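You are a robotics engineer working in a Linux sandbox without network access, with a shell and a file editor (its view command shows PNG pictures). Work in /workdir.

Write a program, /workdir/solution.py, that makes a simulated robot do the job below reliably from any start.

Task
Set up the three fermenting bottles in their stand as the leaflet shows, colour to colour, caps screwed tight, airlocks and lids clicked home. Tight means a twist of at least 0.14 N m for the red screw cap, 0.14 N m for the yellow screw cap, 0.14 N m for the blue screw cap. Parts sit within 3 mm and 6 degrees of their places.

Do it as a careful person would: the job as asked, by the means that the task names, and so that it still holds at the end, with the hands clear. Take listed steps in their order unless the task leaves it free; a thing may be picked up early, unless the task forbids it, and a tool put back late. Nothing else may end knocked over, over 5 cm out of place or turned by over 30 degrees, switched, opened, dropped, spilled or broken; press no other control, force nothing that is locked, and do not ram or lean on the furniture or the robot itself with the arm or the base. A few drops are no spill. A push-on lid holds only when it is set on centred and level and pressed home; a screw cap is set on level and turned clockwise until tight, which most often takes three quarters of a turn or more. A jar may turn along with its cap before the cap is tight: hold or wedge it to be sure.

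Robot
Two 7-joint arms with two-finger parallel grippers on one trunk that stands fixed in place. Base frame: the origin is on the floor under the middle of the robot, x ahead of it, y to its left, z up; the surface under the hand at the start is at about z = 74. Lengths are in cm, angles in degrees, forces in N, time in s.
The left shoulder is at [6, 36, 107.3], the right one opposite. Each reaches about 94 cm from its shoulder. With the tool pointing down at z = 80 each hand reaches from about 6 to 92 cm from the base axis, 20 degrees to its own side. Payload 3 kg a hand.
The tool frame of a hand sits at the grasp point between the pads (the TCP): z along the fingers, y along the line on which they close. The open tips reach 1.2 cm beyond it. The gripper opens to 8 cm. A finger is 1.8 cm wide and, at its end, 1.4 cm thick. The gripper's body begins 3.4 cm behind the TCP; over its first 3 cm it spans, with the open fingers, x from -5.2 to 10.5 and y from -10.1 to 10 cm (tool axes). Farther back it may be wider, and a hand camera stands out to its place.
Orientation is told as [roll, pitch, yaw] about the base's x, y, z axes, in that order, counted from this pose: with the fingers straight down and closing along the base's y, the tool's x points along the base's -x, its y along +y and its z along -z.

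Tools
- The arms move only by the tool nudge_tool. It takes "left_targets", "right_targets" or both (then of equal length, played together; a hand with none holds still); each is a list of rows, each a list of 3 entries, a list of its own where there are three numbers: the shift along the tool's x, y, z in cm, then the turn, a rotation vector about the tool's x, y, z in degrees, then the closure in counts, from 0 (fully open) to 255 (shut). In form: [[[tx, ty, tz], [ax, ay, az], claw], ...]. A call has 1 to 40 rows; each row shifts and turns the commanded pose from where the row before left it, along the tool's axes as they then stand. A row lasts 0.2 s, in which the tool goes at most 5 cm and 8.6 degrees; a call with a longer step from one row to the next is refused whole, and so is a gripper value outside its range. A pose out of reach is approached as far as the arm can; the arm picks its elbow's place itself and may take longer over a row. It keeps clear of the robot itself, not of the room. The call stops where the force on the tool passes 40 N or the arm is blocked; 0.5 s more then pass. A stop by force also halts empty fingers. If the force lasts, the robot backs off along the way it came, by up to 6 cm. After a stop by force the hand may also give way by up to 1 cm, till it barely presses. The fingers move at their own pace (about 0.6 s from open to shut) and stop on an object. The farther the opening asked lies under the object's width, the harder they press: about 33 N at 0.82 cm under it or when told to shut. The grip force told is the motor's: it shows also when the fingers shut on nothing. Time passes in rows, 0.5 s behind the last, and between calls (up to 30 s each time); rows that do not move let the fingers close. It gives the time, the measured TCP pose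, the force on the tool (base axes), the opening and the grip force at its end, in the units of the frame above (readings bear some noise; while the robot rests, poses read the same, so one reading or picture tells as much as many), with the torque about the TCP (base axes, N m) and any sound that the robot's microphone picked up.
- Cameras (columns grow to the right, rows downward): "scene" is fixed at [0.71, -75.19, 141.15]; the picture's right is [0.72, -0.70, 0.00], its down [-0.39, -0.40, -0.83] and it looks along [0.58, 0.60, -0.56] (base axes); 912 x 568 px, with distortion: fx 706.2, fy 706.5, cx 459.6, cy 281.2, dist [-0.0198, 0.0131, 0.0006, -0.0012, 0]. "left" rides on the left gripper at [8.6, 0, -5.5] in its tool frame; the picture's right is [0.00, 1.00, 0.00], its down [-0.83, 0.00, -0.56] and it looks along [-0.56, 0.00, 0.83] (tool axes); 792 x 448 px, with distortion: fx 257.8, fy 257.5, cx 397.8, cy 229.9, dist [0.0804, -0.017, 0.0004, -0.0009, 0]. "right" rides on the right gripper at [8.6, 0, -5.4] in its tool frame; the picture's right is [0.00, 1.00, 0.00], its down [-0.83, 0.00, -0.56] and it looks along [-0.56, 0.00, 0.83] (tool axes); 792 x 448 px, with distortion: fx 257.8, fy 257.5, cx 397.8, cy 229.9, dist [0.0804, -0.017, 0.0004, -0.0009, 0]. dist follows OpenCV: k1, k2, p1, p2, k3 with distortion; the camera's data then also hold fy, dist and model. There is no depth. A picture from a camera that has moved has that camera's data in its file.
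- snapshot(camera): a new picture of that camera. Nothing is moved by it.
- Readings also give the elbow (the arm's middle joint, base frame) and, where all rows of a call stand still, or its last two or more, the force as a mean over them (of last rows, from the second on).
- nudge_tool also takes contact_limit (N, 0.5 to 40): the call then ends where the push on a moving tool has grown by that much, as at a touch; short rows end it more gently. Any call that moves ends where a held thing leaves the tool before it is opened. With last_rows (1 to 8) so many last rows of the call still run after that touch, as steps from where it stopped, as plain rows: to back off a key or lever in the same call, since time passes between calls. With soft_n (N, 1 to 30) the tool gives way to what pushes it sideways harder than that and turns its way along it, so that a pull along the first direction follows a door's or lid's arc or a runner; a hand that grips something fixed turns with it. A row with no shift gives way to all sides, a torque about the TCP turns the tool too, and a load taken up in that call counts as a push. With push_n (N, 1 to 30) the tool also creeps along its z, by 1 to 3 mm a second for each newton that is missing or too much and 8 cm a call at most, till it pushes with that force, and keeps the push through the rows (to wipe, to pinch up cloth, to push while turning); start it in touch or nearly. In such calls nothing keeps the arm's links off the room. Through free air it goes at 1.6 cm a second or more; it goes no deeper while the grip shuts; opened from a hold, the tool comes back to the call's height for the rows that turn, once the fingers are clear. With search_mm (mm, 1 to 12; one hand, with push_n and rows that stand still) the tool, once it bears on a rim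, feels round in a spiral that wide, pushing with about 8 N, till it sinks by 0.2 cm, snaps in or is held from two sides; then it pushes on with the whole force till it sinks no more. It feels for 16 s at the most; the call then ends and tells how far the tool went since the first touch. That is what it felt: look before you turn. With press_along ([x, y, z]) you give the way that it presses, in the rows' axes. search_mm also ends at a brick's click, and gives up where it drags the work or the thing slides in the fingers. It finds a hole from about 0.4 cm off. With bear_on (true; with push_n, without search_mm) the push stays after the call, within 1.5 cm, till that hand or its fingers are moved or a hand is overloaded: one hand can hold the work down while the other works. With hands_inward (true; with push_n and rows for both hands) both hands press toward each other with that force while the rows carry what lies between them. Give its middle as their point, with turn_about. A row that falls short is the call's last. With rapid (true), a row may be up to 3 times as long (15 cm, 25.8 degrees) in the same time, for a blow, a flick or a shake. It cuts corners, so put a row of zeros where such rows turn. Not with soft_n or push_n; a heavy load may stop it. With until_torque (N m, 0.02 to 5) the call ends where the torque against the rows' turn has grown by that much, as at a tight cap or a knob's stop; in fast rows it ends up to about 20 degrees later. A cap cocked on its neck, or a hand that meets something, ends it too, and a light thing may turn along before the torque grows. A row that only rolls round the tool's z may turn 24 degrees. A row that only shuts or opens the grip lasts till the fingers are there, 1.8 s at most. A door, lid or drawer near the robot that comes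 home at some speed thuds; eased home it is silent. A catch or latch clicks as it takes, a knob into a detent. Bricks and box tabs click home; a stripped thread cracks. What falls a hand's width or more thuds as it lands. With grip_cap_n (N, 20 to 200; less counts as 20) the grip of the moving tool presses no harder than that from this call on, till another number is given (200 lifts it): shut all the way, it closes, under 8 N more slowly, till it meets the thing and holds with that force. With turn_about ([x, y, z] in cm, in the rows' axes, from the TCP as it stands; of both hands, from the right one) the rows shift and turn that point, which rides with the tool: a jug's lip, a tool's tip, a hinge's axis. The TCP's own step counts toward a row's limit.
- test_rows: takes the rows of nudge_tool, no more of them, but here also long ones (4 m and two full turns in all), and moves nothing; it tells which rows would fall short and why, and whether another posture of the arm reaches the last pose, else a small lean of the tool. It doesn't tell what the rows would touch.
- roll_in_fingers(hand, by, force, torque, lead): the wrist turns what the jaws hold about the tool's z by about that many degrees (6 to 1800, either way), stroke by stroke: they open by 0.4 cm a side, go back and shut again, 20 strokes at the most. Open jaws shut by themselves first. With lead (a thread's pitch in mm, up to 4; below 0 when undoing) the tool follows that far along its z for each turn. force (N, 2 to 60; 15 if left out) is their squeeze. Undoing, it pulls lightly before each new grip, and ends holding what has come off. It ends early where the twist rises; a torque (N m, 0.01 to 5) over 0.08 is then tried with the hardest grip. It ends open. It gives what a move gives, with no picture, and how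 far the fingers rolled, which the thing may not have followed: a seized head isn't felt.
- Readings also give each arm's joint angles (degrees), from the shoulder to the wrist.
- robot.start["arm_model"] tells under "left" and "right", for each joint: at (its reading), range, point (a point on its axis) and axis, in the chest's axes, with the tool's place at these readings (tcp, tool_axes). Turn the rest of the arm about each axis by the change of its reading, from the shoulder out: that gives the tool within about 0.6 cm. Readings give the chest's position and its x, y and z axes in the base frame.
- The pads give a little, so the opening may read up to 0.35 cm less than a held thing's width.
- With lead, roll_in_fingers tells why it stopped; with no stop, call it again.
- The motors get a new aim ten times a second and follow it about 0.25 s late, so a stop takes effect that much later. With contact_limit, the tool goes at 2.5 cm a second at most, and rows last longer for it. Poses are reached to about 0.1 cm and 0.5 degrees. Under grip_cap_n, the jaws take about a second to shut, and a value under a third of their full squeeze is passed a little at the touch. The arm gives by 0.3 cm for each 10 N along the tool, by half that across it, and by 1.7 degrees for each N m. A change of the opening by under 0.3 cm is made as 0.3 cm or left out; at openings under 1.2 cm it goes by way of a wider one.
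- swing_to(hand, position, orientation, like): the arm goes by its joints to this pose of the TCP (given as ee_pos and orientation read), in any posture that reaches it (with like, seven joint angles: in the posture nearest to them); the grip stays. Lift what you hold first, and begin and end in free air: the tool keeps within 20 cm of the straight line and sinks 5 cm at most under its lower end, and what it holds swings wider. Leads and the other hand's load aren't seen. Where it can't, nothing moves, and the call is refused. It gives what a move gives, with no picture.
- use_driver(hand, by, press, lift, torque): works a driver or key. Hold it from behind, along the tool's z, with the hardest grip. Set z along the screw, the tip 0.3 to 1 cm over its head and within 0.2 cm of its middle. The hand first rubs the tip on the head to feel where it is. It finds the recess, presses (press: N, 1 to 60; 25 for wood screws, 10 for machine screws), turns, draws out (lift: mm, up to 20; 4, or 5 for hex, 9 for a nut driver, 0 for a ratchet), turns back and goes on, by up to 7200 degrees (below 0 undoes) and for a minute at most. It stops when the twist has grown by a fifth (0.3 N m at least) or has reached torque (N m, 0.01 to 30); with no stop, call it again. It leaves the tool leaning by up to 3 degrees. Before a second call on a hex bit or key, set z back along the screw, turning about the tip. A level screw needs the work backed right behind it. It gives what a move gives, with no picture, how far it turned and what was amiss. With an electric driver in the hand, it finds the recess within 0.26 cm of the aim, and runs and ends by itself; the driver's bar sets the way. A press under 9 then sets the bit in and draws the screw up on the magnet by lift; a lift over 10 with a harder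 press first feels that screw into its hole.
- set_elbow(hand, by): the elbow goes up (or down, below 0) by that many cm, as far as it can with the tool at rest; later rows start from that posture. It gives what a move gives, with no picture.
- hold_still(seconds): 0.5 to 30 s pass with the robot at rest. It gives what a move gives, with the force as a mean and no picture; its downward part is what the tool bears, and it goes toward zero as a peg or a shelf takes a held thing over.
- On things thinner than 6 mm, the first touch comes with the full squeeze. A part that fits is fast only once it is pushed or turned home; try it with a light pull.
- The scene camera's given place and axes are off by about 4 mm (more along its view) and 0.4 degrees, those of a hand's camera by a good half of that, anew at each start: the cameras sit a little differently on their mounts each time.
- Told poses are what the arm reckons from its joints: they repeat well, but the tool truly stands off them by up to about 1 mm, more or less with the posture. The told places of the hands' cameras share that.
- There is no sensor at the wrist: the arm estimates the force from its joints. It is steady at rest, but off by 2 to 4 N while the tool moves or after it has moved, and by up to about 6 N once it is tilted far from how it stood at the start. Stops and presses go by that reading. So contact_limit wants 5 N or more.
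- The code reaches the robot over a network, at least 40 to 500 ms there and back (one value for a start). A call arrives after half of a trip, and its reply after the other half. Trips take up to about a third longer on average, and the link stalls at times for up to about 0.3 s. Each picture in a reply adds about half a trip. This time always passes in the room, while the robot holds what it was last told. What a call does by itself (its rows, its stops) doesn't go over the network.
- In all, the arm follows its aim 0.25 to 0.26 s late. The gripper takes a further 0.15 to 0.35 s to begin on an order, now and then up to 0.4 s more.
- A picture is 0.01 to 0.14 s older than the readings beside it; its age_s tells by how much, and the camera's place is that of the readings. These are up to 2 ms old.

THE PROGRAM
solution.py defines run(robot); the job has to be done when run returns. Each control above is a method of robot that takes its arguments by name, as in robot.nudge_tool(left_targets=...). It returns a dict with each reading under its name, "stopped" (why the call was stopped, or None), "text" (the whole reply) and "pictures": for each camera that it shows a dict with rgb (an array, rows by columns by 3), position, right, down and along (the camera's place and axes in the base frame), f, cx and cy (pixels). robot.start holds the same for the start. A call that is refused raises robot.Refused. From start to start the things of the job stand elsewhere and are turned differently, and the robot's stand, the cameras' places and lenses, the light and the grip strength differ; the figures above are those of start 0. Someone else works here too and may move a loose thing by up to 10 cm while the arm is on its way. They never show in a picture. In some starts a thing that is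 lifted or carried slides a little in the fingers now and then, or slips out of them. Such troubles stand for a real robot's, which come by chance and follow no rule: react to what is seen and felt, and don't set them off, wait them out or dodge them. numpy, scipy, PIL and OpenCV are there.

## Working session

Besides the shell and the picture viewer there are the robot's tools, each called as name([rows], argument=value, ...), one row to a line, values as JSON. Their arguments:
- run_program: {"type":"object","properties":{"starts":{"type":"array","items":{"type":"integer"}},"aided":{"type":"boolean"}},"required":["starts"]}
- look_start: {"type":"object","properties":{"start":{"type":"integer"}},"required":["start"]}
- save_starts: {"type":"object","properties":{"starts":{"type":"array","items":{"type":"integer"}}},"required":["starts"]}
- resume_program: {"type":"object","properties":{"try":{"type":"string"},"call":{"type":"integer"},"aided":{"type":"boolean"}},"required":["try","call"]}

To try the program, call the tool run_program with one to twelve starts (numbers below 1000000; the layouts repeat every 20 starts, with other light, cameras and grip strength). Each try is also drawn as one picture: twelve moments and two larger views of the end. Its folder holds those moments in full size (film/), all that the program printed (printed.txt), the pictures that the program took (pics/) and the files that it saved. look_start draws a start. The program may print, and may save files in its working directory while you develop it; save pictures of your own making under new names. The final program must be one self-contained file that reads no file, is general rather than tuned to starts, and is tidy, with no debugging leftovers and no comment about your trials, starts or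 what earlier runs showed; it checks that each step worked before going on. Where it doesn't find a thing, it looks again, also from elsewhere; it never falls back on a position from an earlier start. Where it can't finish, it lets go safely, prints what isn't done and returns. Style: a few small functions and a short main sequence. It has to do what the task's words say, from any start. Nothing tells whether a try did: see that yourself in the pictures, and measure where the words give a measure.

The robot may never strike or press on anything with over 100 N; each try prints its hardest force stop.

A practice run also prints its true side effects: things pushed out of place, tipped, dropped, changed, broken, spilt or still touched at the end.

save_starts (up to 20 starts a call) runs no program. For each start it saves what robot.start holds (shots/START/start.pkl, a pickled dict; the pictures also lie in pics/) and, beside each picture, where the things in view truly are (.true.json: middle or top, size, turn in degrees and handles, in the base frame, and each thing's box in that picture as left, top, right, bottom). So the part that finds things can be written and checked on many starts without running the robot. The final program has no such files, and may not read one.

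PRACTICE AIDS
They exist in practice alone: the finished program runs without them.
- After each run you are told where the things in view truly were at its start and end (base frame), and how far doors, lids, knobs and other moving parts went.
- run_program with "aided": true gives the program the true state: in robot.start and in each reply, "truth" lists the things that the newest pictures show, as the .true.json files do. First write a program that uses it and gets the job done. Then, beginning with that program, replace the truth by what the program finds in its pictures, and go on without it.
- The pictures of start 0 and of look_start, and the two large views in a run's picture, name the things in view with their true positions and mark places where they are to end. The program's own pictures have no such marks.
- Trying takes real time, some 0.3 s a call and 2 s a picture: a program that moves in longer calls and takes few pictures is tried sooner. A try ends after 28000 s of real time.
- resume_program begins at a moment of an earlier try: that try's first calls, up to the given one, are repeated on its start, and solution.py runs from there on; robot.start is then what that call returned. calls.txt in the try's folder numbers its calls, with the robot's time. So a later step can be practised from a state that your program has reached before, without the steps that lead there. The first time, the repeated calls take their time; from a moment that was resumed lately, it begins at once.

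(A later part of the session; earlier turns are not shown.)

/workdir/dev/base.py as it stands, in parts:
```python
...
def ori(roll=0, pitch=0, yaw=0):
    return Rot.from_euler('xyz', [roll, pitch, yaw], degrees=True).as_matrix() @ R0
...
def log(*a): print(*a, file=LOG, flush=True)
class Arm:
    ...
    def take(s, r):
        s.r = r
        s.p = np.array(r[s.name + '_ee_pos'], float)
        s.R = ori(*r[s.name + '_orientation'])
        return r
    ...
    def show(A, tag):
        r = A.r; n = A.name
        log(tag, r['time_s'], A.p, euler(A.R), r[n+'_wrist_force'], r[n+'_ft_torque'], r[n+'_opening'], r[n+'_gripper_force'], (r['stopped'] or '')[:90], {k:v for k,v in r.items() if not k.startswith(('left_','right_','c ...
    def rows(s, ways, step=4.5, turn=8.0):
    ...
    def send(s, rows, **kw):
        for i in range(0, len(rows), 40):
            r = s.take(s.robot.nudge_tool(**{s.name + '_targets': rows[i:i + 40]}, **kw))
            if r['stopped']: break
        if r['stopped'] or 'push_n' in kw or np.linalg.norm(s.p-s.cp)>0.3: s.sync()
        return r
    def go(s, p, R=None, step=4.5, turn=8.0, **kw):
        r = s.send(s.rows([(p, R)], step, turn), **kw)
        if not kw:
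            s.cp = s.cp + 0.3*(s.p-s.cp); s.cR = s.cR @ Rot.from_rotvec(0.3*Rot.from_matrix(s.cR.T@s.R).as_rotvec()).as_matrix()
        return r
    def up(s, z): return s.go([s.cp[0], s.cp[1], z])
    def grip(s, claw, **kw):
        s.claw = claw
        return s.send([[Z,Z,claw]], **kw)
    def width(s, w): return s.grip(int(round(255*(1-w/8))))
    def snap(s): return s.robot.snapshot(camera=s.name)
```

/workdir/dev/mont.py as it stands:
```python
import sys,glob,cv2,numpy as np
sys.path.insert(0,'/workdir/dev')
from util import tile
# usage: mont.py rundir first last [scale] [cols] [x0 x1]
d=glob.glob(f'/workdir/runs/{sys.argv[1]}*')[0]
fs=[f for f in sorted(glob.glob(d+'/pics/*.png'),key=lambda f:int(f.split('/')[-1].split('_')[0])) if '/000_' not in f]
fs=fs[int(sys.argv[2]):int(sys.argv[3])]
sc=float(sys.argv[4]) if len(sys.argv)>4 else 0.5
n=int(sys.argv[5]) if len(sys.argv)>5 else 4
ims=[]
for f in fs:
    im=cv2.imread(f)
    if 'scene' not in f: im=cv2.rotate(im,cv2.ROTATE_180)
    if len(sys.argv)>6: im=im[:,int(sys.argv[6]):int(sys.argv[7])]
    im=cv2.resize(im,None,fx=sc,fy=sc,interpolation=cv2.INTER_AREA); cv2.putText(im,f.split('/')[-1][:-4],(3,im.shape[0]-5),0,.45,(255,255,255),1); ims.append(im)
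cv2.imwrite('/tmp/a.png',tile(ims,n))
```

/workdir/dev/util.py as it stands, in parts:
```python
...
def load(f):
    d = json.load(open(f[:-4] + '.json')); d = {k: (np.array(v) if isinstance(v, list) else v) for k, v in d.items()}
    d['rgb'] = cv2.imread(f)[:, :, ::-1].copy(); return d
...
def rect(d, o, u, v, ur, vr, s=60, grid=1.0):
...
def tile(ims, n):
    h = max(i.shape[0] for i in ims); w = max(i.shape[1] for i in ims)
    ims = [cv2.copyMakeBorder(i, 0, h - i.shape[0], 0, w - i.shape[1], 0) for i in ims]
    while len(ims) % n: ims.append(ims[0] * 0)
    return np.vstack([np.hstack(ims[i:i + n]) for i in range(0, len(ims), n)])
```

```bash
cd /workdir; cat > dev/e5.py <<'EOF'
def tr(r,names):
    log('      ', [(t['name'][-6:],t['centre'],t['yaw'],t['tilt']) for t in r['truth'] if t['name'] in names and np.hypot(t['centre'][0]-63,t['centre'][1]-8)<6])
def run(robot):
    R = Arm(robot, 'right'); L = Arm(robot, 'left')
    N=['red airlock','airlock bell','red vented lid','red screw cap']
    L.grip(0); L.up(100); L.go([45,40,100],ori())
    psi=-18; s=np.array([np.cos(np.radians(psi)),np.sin(np.radians(psi)),0])
    c=np.array([60.1,-54.8,75.55])-0.7*s
    th=55
    Q=ori(0,90-th,psi+180)
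    R.go([58,-50,95],ori(0,0,80)); R.width(5.5); R.go(c+[0,0,12],Q); R.snap(); R.go(c+[0,0,3]); R.go(c,step=1,contact_limit=8); R.show('down'); R.grip(255); R.show('grip')
    R.up(100); R.snap()
    R.go([55,-25,102],ori(0,0,90)); H=np.array([63.42,8.42,0]); R.go(H+[0,0,98],ori(0,-th,20)); R.snap(); tr(R.r,N)
    R.go(H+[0,0,93]); R.show('above'); tr(R.r,N); R.snap()
    R.go(H+[0,0,89.5],step=0.3,contact_limit=6); R.show('touch'); tr(R.r,N); R.snap()
    for i in range(6):
        R.go(R.cp-[0,0,0.25],step=0.125); R.show('push'); tr(R.r,N)
        if R.r['right_wrist_force'][2]>25: break
    R.snap(); R.width(5.5); R.go(R.cp-R.cR[:,2]*6+[0,0,2]); R.snap(); tr(R.r,N)
    R.go([53.2,-8.2,100],ori(0,0,20)); R.up(77.2); R.grip(255); R.show('bell'); R.up(100); R.snap()
    R.go(H+[0,0,100]); R.up(97); R.snap(); R.go(H+[0,0,93.6],step=.3,contact_limit=6); R.show('bell in'); tr(R.r,N); R.snap(); R.width(4); R.up(98); R.snap(); tr(R.r,N)
    R.go([50.5,-43.3,100],ori(0,0,20)); R.grip(0); R.up(75.5); R.grip(255); R.show('lid'); R.up(100); R.snap()
    R.go(H+[0,0,100]); R.up(96); R.snap(); R.go(H+[0,0,91],step=.3,contact_limit=6); R.show('lid on'); tr(R.r,N); R.snap()
    for i in range(6):
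        R.go(R.cp-[0,0,0.2],step=0.1); R.show('push'); tr(R.r,N)
        if R.r['right_wrist_force'][2]>25: break
    R.grip(0); R.up(100); R.go([57,6,92],ori(0,-40,20)); R.snap(); tr(R.r,N)
EOF
cat dev/base.py dev/e5.py > solution.py
```

```text
(no output)
```

resume_program(try="009_start0", call=104, aided=true)

```text
start 0: the program ran to its end; ended at 314 s after 63 calls; force stops 0; side effects: none; picture: runs/011_start0/film.png
truly, at the start (base frame, cm): bottle stand middle [66.2, 0.9, 75.5], turned -70.0 degrees; red brew bottle middle [44.9, 14.0, 80.3], turned 51.0 degrees; red neck ring middle [47.0, 23.5, 74.5], turned 170.0 degrees; airlock bell middle [72.8, -16.5, 75.5], turned -71.0 degrees; yellow brew bottle middle [71.7, 24.7, 80.3], turned -84.0 degrees; yellow neck ring middle [87.0, 22.8, 74.5], turned 130.0 degrees; airlock bell middle [53.2, -8.2, 75.5], turned 114.0 degrees; blue brew bottle middle [80.4, 36.4, 80.3], turned 73.0 degrees; blue neck ring middle [62.5, 34.3, 74.5], turned -2.0 degrees; airlock bell middle [76.1, -55.4, 75.5], turned -166.0 degrees; red screw cap middle [57.9, 22.5, 75.1], turned -71.0 degrees; red airlock middle [60.1, -54.8, 75.5], turned -18.0 degrees; red vented lid middle [50.5, -43.3, 75.0], turned 80.0 degrees; yellow screw cap middle [48.0, -2.6, 75.1], turned -46.0 degrees; yellow airlock middle [57.4, -32.2, 75.5], turned -10.0 degrees; yellow vented lid middle [80.2, -37.4, 75.0], turned -150.0 degrees
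truly, at the end (base frame, cm): bottle stand middle [66.2, 0.9, 75.5], turned -70.0 degrees; red brew bottle middle [63.5, 8.5, 81.3], turned 143.0 degrees; red neck ring middle [52.0, 17.4, 74.5], turned 90.0 degrees; airlock bell middle [72.8, -16.5, 75.5], turned -71.0 degrees; yellow brew bottle middle [71.7, 24.7, 80.3], turned -84.0 degrees; yellow neck ring middle [87.0, 22.8, 74.5], turned 130.0 degrees; blue brew bottle middle [80.4, 36.4, 80.3], turned 73.0 degrees; blue neck ring middle [62.5, 34.3, 74.5], turned -2.0 degrees; airlock bell middle [76.1, -55.4, 75.5], turned -166.0 degrees; red screw cap middle [63.5, 8.5, 87.4], turned -70.0 degrees; red airlock middle [63.5, 8.5, 89.8], turned -157.0 degrees; red vented lid middle [63.5, 8.5, 92.6], turned 80.0 degrees; yellow screw cap middle [48.0, -2.6, 75.1], turned -46.0 degrees; yellow airlock middle [57.4, -32.2, 75.5], turned -10.0 degrees; yellow vented lid middle [80.2, -37.4, 75.0], turned -150.0 degrees; blue screw cap middle [47.8, 36.8, 75.1], turned -9.0 degrees
```

```bash
cd /workdir; cat runs/011_start0/log.txt | cut -c1-220 | sed 's/stopped in row.*asked;/STOP/'; python3 dev/mont.py 011 -15 100 0.8 5 200 590
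```

```text
down 228.3 [ 59.47 -54.61  75.57] [  0.1  34.8 162. ] [0.6, -2.2, -0.3] [0.35, 0.17, 0.04] 5.5 0.0  {}
grip 230.1 [ 59.48 -54.6   75.6 ] [  0.1  34.8 162. ] [0.6, -2.2, -0.5] [0.33, 0.15, 0.05] 2.93 32.6  {}
       [('ew cap', [63.4, 8.4, 87.4], -70.0, 0), ('irlock', [63.6, 8.3, 97.3], -160.0, 0)]
above 243.2 [63.5   8.46 93.07] [  0.1 -55.2  19.8] [0.7, -0.2, -1.0] [0.15, 0.43, 0.21] 2.93 33.1  {}
       [('ew cap', [63.4, 8.4, 87.4], -70.0, 0), ('irlock', [63.6, 8.4, 92.4], -160.0, 0)]
touch 245.8 [63.47  8.5  92.2 ] [  0.1 -55.2  19.8] [1.3, 1.7, -2.1] [0.04, 0.28, 0.1] 2.93 33.1 STOP the  {}
       [('ew cap', [63.4, 8.4, 87.4], -70.0, 0), ('irlock', [63.6, 8.5, 91.5], -160.0, 0)]
push 247.6 [63.51  8.49 92.19] [  0.4 -55.4  19.6] [-1.2, 0.5, 3.7] [0.11, 0.21, 0.06] 2.93 32.5  {}
       [('ew cap', [63.4, 8.4, 87.4], -70.0, 0), ('irlock', [63.6, 8.5, 91.5], -160.0, 0)]
push 248.9 [63.49  8.52 91.67] [  0.1 -55.2  19.8] [1.1, -0.2, -1.0] [0.22, 0.36, 0.24] 2.93 33.1  {}
       [('ew cap', [63.5, 8.5, 87.4], -70.0, 1), ('irlock', [63.6, 8.5, 91.0], -160.0, 0)]
push 250.1 [63.53  8.46 91.48] [  0.1 -55.2  19.8] [1.8, 0.8, -0.9] [0.1, 0.34, 0.16] 2.93 32.7  {}
       [('ew cap', [63.6, 8.4, 87.4], -70.0, 1), ('irlock', [63.6, 8.4, 90.8], -160.0, 0)]
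push 251.5 [63.5   8.46 91.21] [  0.1 -55.2  19.8] [2.6, 0.0, 0.0] [0.11, 0.52, 0.21] 2.93 32.6  {}
       [('ew cap', [63.6, 8.4, 87.4], -70.0, 1), ('irlock', [63.6, 8.4, 90.5], -160.0, 0)]
push 252.8 [63.48  8.46 90.93] [  0.1 -55.2  19.8] [-0.3, 0.3, 0.1] [0.1, 0.42, 0.3] 2.93 32.4  {}
       [('ew cap', [63.5, 8.4, 87.4], -70.0, 1), ('irlock', [63.6, 8.4, 90.2], -160.0, 0)]
push 254.1 [63.45  8.45 90.67] [  0.1 -55.2  19.8] [0.9, 0.0, 0.1] [0.1, 0.56, 0.24] 2.93 32.7  {}
       [('ew cap', [63.5, 8.4, 87.4], -70.0, 0), ('irlock', [63.5, 8.4, 89.9], -160.0, 0)]
       [('ew cap', [63.4, 8.4, 87.4], -70.0, 0), ('irlock', [63.4, 8.4, 89.9], -159.0, 0)]
bell 264.9 [53.15 -8.28 77.19] [ 0.2  0.2 20.1] [-0.9, -0.5, 2.3] [0.27, -0.2, -0.1] 1.72 32.9  {}
bell in 274.8 [63.42  8.51 93.64] [ 0.2  0.2 20.1] [-1.7, -1.6, 1.4] [0.11, -0.26, -0.11] 1.72 33.2  {}
       [('k bell', [63.5, 8.5, 92.0], 114.0, 0), ('ew cap', [63.4, 8.4, 87.4], -70.0, 0), ('irlock', [63.4, 8.4, 89.9], -159.0, 0)]
       [('k bell', [63.5, 8.5, 91.7], 114.0, 0), ('ew cap', [63.4, 8.4, 87.4], -70.0, 0), ('irlock', [63.4, 8.4, 89.9], -159.0, 0)]
lid 287.4 [ 50.41 -43.31  75.6 ] [-0.2 -0.1 19.9] [-2.1, -0.1, 2.2] [-0.1, -0.1, 0.01] 3.54 33.0  {}
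lid on 298.4 [63.38  8.42 93.39] [-0.2  0.  19.8] [-0.8, -0.3, 4.2] [0.13, -0.01, 0.05] 3.54 32.5 STOP the {}
       [('k bell', [63.6, 8.4, 91.7], 114.0, 0), ('ew cap', [63.4, 8.4, 87.4], -70.0, 0), ('irlock', [63.5, 8.4, 89.9], -157.0, 0), ('ed lid', [63.5, 8.4, 92.8], 80.0, 0)]
push 300.4 [63.4   8.44 93.38] [-0.2 -0.1 19.8] [-1.1, -0.5, 7.0] [0.11, 0.01, 0.06] 3.54 33.2  {}
       [('k bell', [63.6, 8.4, 91.7], 114.0, 0), ('ew cap', [63.4, 8.4, 87.4], -70.0, 0), ('irlock', [63.5, 8.4, 89.9], -157.0, 0), ('ed lid', [63.5, 8.4, 92.8], 80.0, 0)]
push 302.0 [63.42  8.43 93.36] [-0.1 -0.1 19.9] [-2.1, -1.4, 10.8] [0.2, 0.01, 0.1] 3.54 33.1  {}
       [('k bell', [63.6, 8.4, 91.7], 114.0, 0), ('ew cap', [63.4, 8.4, 87.4], -70.0, 0), ('irlock', [63.5, 8.4, 89.9], -157.0, 0), ('ed lid', [63.5, 8.4, 92.8], 80.0, 0)]
push 303.5 [63.45  8.48 93.35] [-0.1 -0.2 19.8] [-3.8, -1.1, 13.6] [0.12, -0.11, 0.06] 3.54 33.0  {}
       [('k bell', [63.6, 8.5, 91.7], 114.0, 0), ('ew cap', [63.4, 8.5, 87.4], -70.0, 0), ('irlock', [63.5, 8.5, 89.9], -157.0, 0), ('ed lid', [63.6, 8.5, 92.8], 80.0, 0)]
push 304.9 [63.45  8.47 93.34] [-0.1 -0.3 19.9] [-4.6, -0.2, 15.8] [0.01, -0.17, 0.06] 3.54 32.9  {}
       [('k bell', [63.7, 8.5, 91.7], 114.0, 0), ('ew cap', [63.4, 8.5, 87.4], -70.0, 0), ('irlock', [63.5, 8.5, 89.9], -157.0, 0), ('ed lid', [63.6, 8.5, 92.7], 80.0, 0)]
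push 306.4 [63.5   8.52 93.3 ] [-0.1 -0.5 19.9] [-4.6, -0.4, 18.4] [0.0, -0.22, 0.07] 3.54 32.9  {}
       [('k bell', [63.7, 8.5, 91.6], 113.0, 1), ('ew cap', [63.5, 8.5, 87.4], -70.0, 0), ('irlock', [63.5, 8.5, 89.8], -157.0, 1), ('ed lid', [63.6, 8.5, 92.7], 80.0, 0)]
push 307.9 [63.42  8.47 93.16] [-0.  -0.4 19.9] [-4.5, -2.0, 19.0] [0.05, 0.01, 0.01] 3.54 32.6  {'heard': 'snap, snap'}
       [('k bell', [63.7, 8.5, 91.6], 114.0, 0), ('ew cap', [63.5, 8.5, 87.4], -70.0, 0), ('irlock', [63.5, 8.5, 89.8], -157.0, 0), ('ed lid', [63.5, 8.5, 92.6], 80.0, 0)]
       [('k bell', [63.7, 8.5, 91.6], 114.0, 0), ('ew cap', [63.5, 8.5, 87.4], -70.0, 0), ('irlock', [63.5, 8.5, 89.8], -157.0, 0), ('ed lid', [63.5, 8.5, 92.6], 80.0, 0)]
```

View /tmp/a.png

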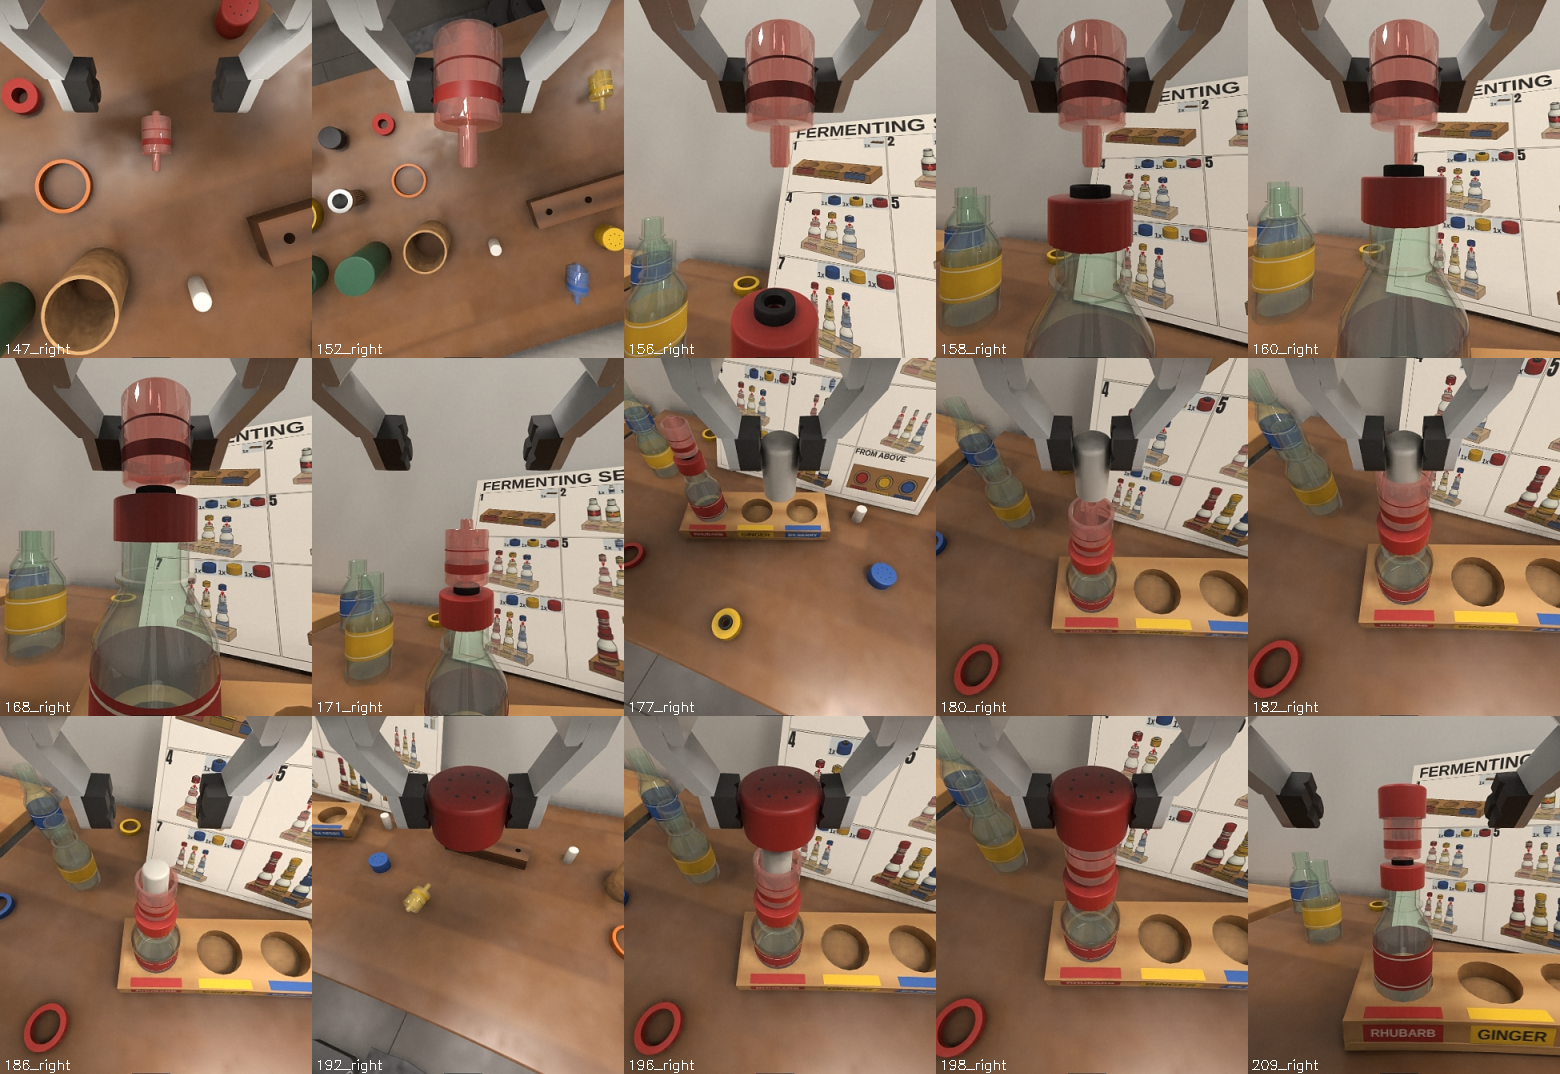

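```bash
cd /workdir; cat > /tmp/t.py <<'EOF'
import sys,pickle; sys.path.insert(0,'/workdir/dev')
from util import *
ims=[]
for s in range(20):
    st=pickle.load(open(f'/workdir/shots/{s}/start.pkl','rb'))
    T={}
    for c in ['scene','left','right']:
        for t in json.load(open(f'shots/{s}/pics/000_{c}.true.json'))['things']: T[t['name'],tuple(t['centre'])]=t
    P=np.array([k[1] for k in T])
    print(s,st['left_ee_pos'],st['right_ee_pos'],st['left_orientation'],st['chest position'][2],'x',P[:,0].min(),P[:,0].max(),'y',P[:,1].min(),P[:,1].max(),{t['foot_top_z'][0] for t in T.values()})
    d=st['pictures']['scene']
    im=rect(d,[0,0,74],[0,-1,0],[1,0,0],(-65,95),(20,110),2.8,grid=20)
    cv2.putText(im,str(s),(5,240),0,.8,(0,255,0),2)
    ims.append(im)
cv2.imwrite('/tmp/a.png',tile(ims,4))
EOF
python3 /tmp/t.py
```

```text
0 [48.32, 25.23, 100.64] [57.58, -14.18, 102.18] [0.0, 0.0, 0.0] 107.28 x 44.9 87.0 y -55.4 36.4 {74.0}
1 [52.68, 33.28, 101.08] [60.53, -13.55, 102.92] [0.0, 0.0, 0.0] 107.3 x 41.3 67.6 y -31.5 42.2 {74.0}
2 [47.82, 26.15, 104.27] [61.32, -14.1, 99.84] [0.0, 0.0, 0.0] 107.29 x 47.5 84.1 y -50.4 39.2 {74.0}
3 [49.76, 22.76, 106.44] [56.82, -31.9, 108.95] [0.0, 0.0, 0.0] 107.31 x 47.6 86.4 y -53.7 37.3 {74.0}
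4 [53.25, 26.32, 102.67] [56.65, -20.87, 103.85] [0.0, 0.0, 0.0] 107.31 x 41.2 73.8 y -49.8 41.3 {73.7, 74.0}
5 [53.34, 24.99, 108.27] [51.48, -29.57, 98.88] [-0.1, -0.1, 0.1] 107.3 x 35.2 69.0 y -70.7 17.7 {74.0}
6 [49.79, 41.91, 101.15] [52.25, -12.47, 108.11] [0.0, 0.0, 0.1] 107.29 x 43.3 79.2 y -54.5 37.6 {74.0}
7 [56.1, 12.1, 101.81] [57.09, -32.81, 104.13] [0.0, 0.0, 0.0] 107.29 x 41.1 78.2 y -57.1 19.5 {74.0}
8 [56.01, 32.04, 101.22] [53.92, -16.45, 101.3] [0.0, 0.0, -0.1] 107.29 x 46.1 86.8 y -59.9 32.8 {74.0}
9 [43.54, 31.14, 102.18] [52.13, -12.82, 99.72] [0.0, -0.1, 0.0] 107.3 x 46.1 81.9 y -43.7 41.6 {74.0}
10 [55.97, 30.69, 104.65] [63.46, -10.25, 109.42] [0.0, 0.0, 0.0] 107.3 x 47.0 82.3 y -44.9 40.4 {74.0}
11 [49.93, 25.18, 106.0] [53.87, -15.92, 102.75] [0.0, 0.0, -0.2] 107.31 x 48.6 84.7 y -39.2 42.9 {74.0}
12 [51.0, 26.09, 105.1] [50.6, -14.63, 102.55] [0.0, 0.0, 0.0] 107.31 x 42.9 79.9 y -47.2 42.2 {74.0}
13 [51.68, 22.7, 101.32] [59.56, -19.68, 108.84] [0.0, 0.0, 0.0] 107.28 x 38.7 70.3 y -47.7 36.6 {74.0}
14 [60.02, 16.44, 100.06] [59.36, -30.09, 105.17] [0.0, 0.0, 0.0] 107.31 x 36.4 71.5 y -55.8 28.8 {74.0}
15 [53.08, 29.84, 101.99] [53.27, -13.13, 100.81] [0.1, 0.2, 0.0] 107.3 x 44.1 77.5 y -47.9 29.9 {74.0}
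16 [59.08, 32.1, 108.87] [61.16, -19.19, 99.36] [0.0, 0.0, 0.0] 107.31 x 42.1 77.0 y -36.5 44.7 {74.0}
17 [55.54, 17.8, 98.47] [48.97, -26.65, 107.38] [0.0, 0.0, 0.0] 107.3 x 32.7 67.9 y -67.3 20.7 {74.0}
18 [49.61, 34.85, 103.77] [59.4, -11.67, 109.29] [0.0, 0.1, -0.1] 107.29 x 42.4 75.7 y -48.2 39.8 {74.0}
19 [61.62, 28.46, 99.5] [56.43, -14.73, 107.52] [0.0, 0.0, 0.0] 107.31 x 35.2 74.2 y -45.0 28.1 {74.0}
```

View /tmp/a.png

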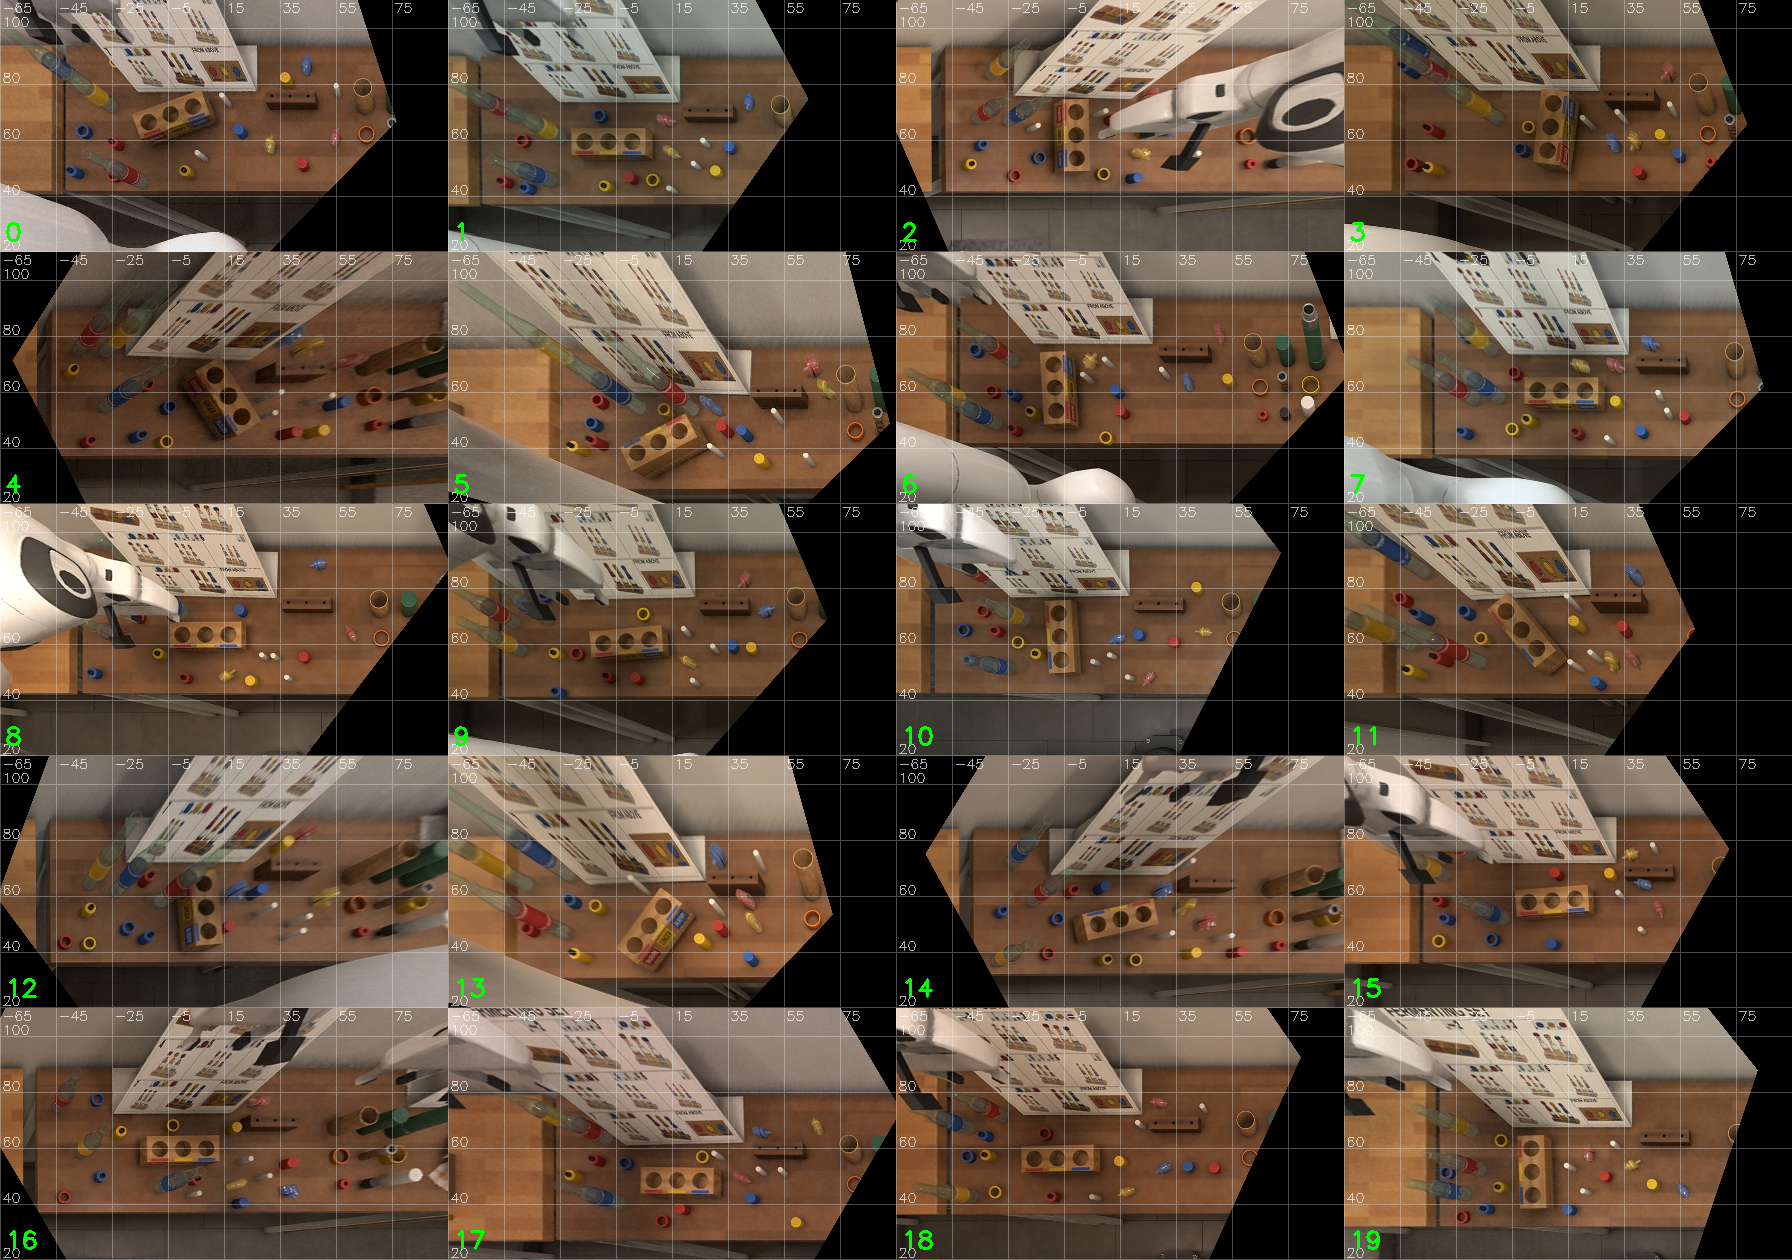

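```bash
cd /workdir; cat > dev/e6.py <<'EOF'
def run(robot):
    R = Arm(robot, 'right'); L = Arm(robot, 'left')
    L.go([45,15,100],ori())
    R.go([45,-30,112],ori(0,0,90)); R.go([45,-17,110],ori(0,-56,90)); R.snap(); L.show('L')
    L.go(L.cp,ori(0,0,90)); R.snap(); L.show('L')
    L.go(L.cp,ori(0,0,-90)); L.width(4); R.snap(); L.show('L')
    L.go([40,35,105],ori())
    R.go([45,-30,110],ori(0,0,90)); R.go([55,-58,100],ori()); R.go([66,-58,96],ori()); R.grip(255)
    R.go([80,-58,96],step=.5,contact_limit=6); R.show('back'); R.snap()
    R.go([62,-58,96]); R.go([62,-58,96],ori(0,0,90)); R.go([80,-58,96],step=.5,contact_limit=6); R.show('side')
    R.go([62,-58,96]); R.go([62,-58,96],ori(0,0,180)); R.go([80,-58,96],step=.5,contact_limit=6); R.show('camera')
    R.go([62,-58,96]); R.go([62,-58,96],ori(0,0,45)); R.go([80,-58,96],step=.5,contact_limit=6); R.show('45')
    R.go([62,-58,96]); R.go([62,-58,96],ori(0,0,-45)); R.go([80,-58,96],step=.5,contact_limit=6); R.show('-45')
    R.go([62,-58,96]); R.go([68,-58,100],ori(0,-20,0)); R.go([85,-58,100],step=.5,contact_limit=6); R.show('p20')
    R.go([62,-58,100]); R.go([68,-58,100],ori(0,-60,0)); R.go([85,-58,100],step=.5,contact_limit=6); R.show('tip')
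    R.go([62,-58,100]); R.grip(0); R.go([60,-58,95],ori(0,-20,50)); R.snap()
    R.go([65,-55,95],ori(0,-30,80)); R.snap()
EOF
cat dev/base.py dev/e6.py > solution.py; grep -o '"name": "[a-z ]*", "centre": [^}]*73.7[^}]*' shots/4/pics/000_scene.true.json | tail -c 250
```

```text
"name": "yellow airlock", "centre": [72.0, -36.9, 75.5], "size": [3.0, 3.0, 6.1], "yaw": 94.0, "tilt": 90, "foot_top_z": [73.7, 77.3], "box": [473, 225, 504, 242]
```

run_program(starts=[5], aided=true)

```text
start 5: the program ran to its end; ended at 88 s after 40 calls; force stops 0; side effects: none; picture: runs/012_start5/film.png
truly, at the start (base frame, cm): bottle stand middle [40.1, -15.0, 75.5], turned 117.0 degrees; red brew bottle middle [54.9, -22.1, 80.3], turned -23.0 degrees; red neck ring middle [58.1, 11.5, 74.5], turned -42.0 degrees; airlock bell middle [35.2, -64.9, 75.5], turned -105.0 degrees; yellow brew bottle middle [69.0, 16.8, 80.3], turned -21.0 degrees; yellow neck ring middle [54.5, -12.6, 74.5], turned -140.0 degrees; airlock bell middle [50.5, -54.0, 75.5], turned 145.0 degrees; blue brew bottle middle [55.5, -3.1, 80.3], turned -173.0 degrees; blue neck ring middle [49.9, 13.5, 74.5], turned 50.0 degrees; airlock bell middle [38.7, -32.4, 75.5], turned -31.0 degrees; red screw cap middle [42.7, 11.2, 75.1], turned 125.0 degrees; red airlock middle [68.2, -65.4, 75.5], turned 118.0 degrees; red vented lid middle [47.0, -34.5, 75.0], turned 180.0 degrees; yellow screw cap middle [40.5, 17.7, 75.1], turned 94.0 degrees; yellow airlock middle [60.2, -70.7, 75.5], turned -115.0 degrees; yellow vented lid middle [35.5, -47.8, 75.0], turned -60.0 degrees
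truly, at the end (base frame, cm): bottle stand middle [40.1, -15.0, 75.5], turned 117.0 degrees; red brew bottle middle [54.9, -22.1, 80.3], turned -23.0 degrees; red neck ring middle [58.1, 11.5, 74.5], turned -42.0 degrees; airlock bell middle [35.2, -64.9, 75.5], turned -105.0 degrees; yellow brew bottle middle [69.0, 16.8, 80.3], turned -21.0 degrees; yellow neck ring middle [54.5, -12.6, 74.5], turned -140.0 degrees; airlock bell middle [50.5, -54.0, 75.5], turned 145.0 degrees; blue brew bottle middle [55.5, -3.1, 80.3], turned -173.0 degrees; blue neck ring middle [49.9, 13.5, 74.5], turned 50.0 degrees; airlock bell middle [38.7, -32.4, 75.5], turned -31.0 degrees; red screw cap middle [42.7, 11.2, 75.1], turned 125.0 degrees; red airlock middle [68.2, -65.4, 75.5], turned 118.0 degrees; red vented lid middle [47.0, -34.5, 75.0], turned 180.0 degrees; yellow screw cap middle [40.5, 17.7, 75.1], turned 94.0 degrees; yellow airlock middle [60.2, -70.7, 75.5], turned -115.0 degrees; yellow vented lid middle [35.5, -47.8, 75.0], turned -60.0 degrees
```

```bash
cd /workdir; cat runs/012_start5/log.txt | cut -c1-150 | sed 's/stopped in row.*asked/STOP/'; cat > /tmp/t.py <<'EOF'
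import sys; sys.path.insert(0,'/workdir/dev')
from util import *
fs=[f for f in sorted(glob.glob('/workdir/runs/012_start5/pics/*right.png')) if '/000' not in f]
ims=[rect(load(f),[45,15,100],[1,0,0],[0,0,1],(-16,16),(-3,30),16,grid=2) for f in fs[:3]]
b=np.hstack([cv2.rotate(cv2.imread(f),cv2.ROTATE_180) for f in fs[-2:]])
a=np.hstack(ims); cv2.imwrite('/tmp/a.png',np.vstack([a,b[:,:a.shape[1]]]))
EOF
python3 /tmp/t.py
```

```text
L 1.4 [44.99 15.   99.94] [ 0.  -0.2  0.2] [-0.9, 1.1, 2.4] [-0.06, 0.07, 0.08] 8.0 0.0  {}
L 9.6 [45.01 15.06 99.98] [ 0.  -0.1 90.1] [-0.4, 1.0, 0.3] [-0.11, 0.1, -0.01] 8.0 0.1  {}
L 13.5 [45.01 15.22 99.99] [  0.2   0.  144. ] [0.7, 2.8, 1.1] [-0.35, 0.02, -0.11] 4.0 0.2  {}
back 27.0 [ 74.81 -57.88  96.04] [ 0.  -0.2  0. ] [-3.8, -1.1, 0.5] [0.02, -0.2, 0.17] 0.0 29.8 stopped in row 20 (right hand): the force on the tool 
side 35.9 [ 69.99 -58.04  96.02] [-0.5  0.1 90.3] [-3.6, -0.6, 1.2] [0.0, -0.23, 0.03] 0.0 29.4 stopped in row 18 (right hand): the force on the tool 
camera 43.9 [ 69.08 -58.01  96.02] [  0.1  -0.2 179.9] [-1.8, -1.4, 2.1] [-0.03, -0.1, 0.15] 0.0 29.7 stopped in row 16 (right hand): the force on the
45 55.4 [ 71.64 -57.98  96.02] [-0.  -0.1 45.2] [-0.8, -2.3, 0.2] [0.03, -0.02, -0.04] 0.0 29.6 stopped in row 22 (right hand): the force on the tool 
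-45 64.8 [ 71.83 -58.02  95.91] [ -0.3   0.  -44.9] [-2.4, -1.3, -1.3] [0.15, -0.26, 0.18] 0.0 29.0 stopped in row 22 (right hand): the force on the t
p20 72.6 [ 76.65 -57.98 100.01] [  0.1 -19.9  -0.2] [-1.8, 0.2, 0.7] [-0.22, 0.06, 0.1] 0.0 29.8 stopped in row 19 (right hand): the force on the tool
tip 81.0 [ 78.46 -57.99 100.09] [ -0.1 -59.9   0.1] [-1.9, -1.6, 2.5] [-0.1, 0.12, 0.09] 0.0 29.6 stopped in row 23 (right hand): the force on the too
```

View /tmp/a.png

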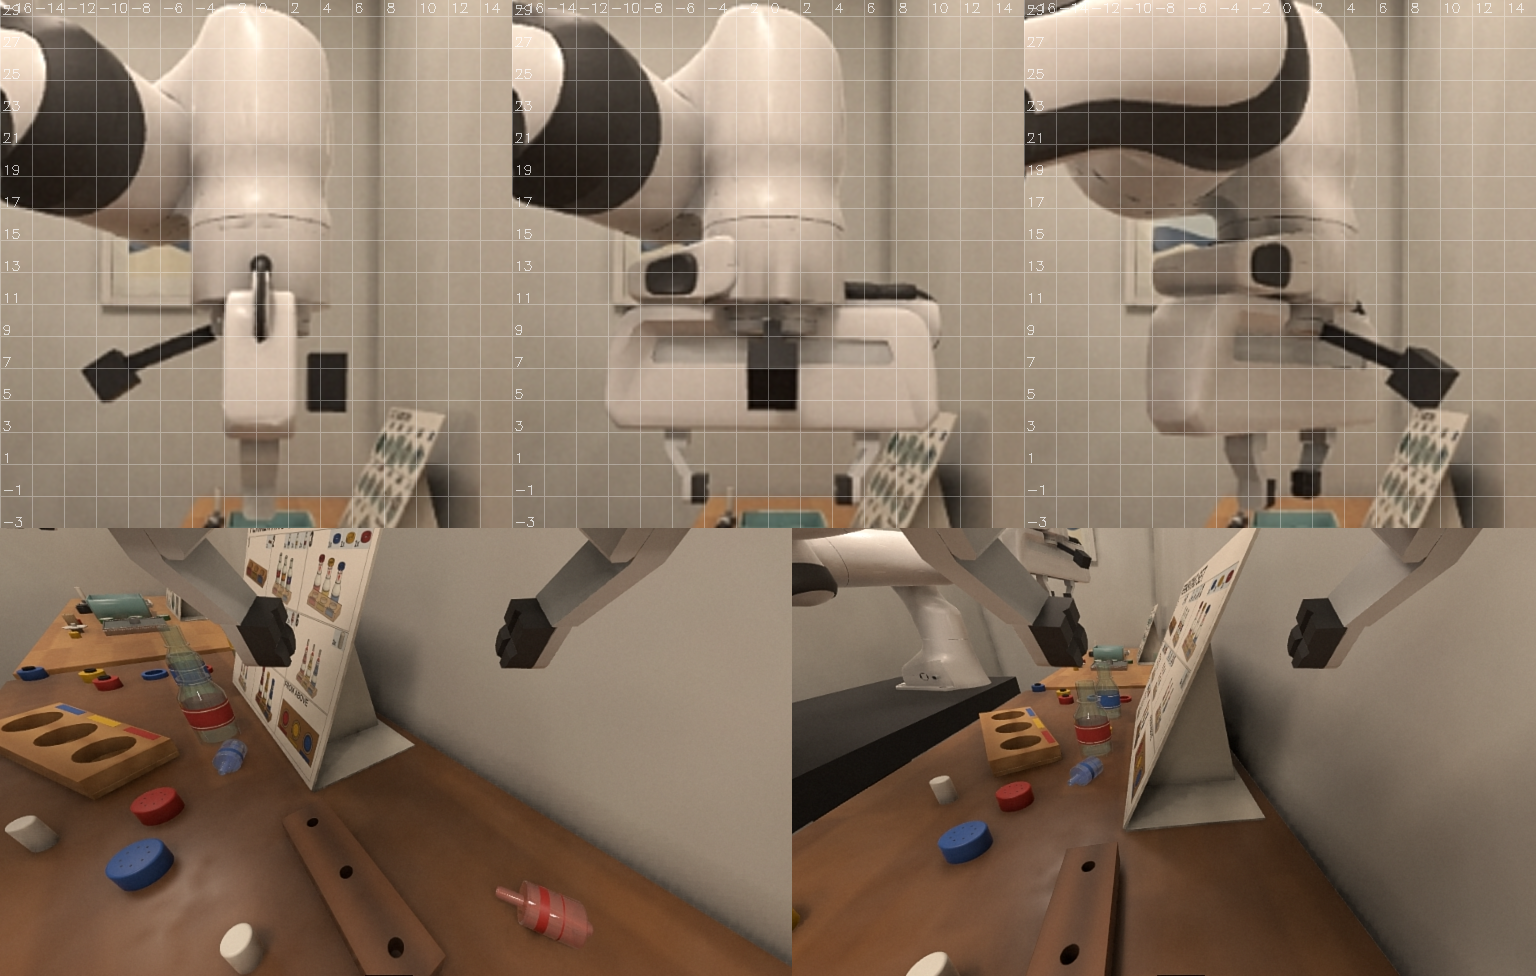

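```bash
cd /workdir; cat > dev/e7.py <<'EOF'
import pickle
def both(robot, L, R, pl, pr):
    a, b = L.rows([(pl, ori())]), R.rows([(pr, ori())])
    n = max(len(a), len(b)); a += [[Z,Z,0]]*(n-len(a)); b += [[Z,Z,0]]*(n-len(b))
    r = robot.nudge_tool(left_targets=a, right_targets=b); L.take(r); R.take(r)
def run(robot):
    R = Arm(robot, 'right'); L = Arm(robot, 'left'); data=[]; truth={}
    def snap(A, tag):
        r=A.snap(); pic=dict(r['pictures'][A.name]); pic.pop('rgb')
        data.append(dict(tag=tag, arm=A.name, p=A.p, R=A.R, pic=pic, truth=r['truth']))
    both(robot,L,R,[L.p[0],L.p[1],111],[R.p[0],R.p[1],111])
    for x,y in [(42,(6,-24)),(42,(34,-54)),(62,(34,-54)),(62,(6,-24))]:
        both(robot,L,R,[x,y[0],111],[x,y[1],111]); snap(L,'survey'); snap(R,'survey')
    both(robot,L,R,[40,45,108],[40,-45,108])
    c=[t for t in robot.start['truth'] if t['name']=='bottle stand'][0]['centre']
    for A,sg in ((L,-1),(R,1)):
        A.go([c[0]-2,c[1],104],ori(0,0,0))
        az=np.degrees(np.arctan2(c[1]+sg*36,c[0]-6))
        for yaw,pitch,z in [(-90,0,93),(0,0,93),(90,0,93),(180,0,93),(90,25,95),(0,-25,97)]:
            A.go([c[0]-2,c[1],z],ori(0,pitch,az+sg*yaw)); A.send([[Z,Z,0]]); snap(A,'cal')
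        A.up(104); A.go([40,-sg*45,108],ori())
    pickle.dump(data,open('data.pkl','wb'))
EOF
cat dev/base.py dev/e7.py > solution.py
```

```text
(no output)
```

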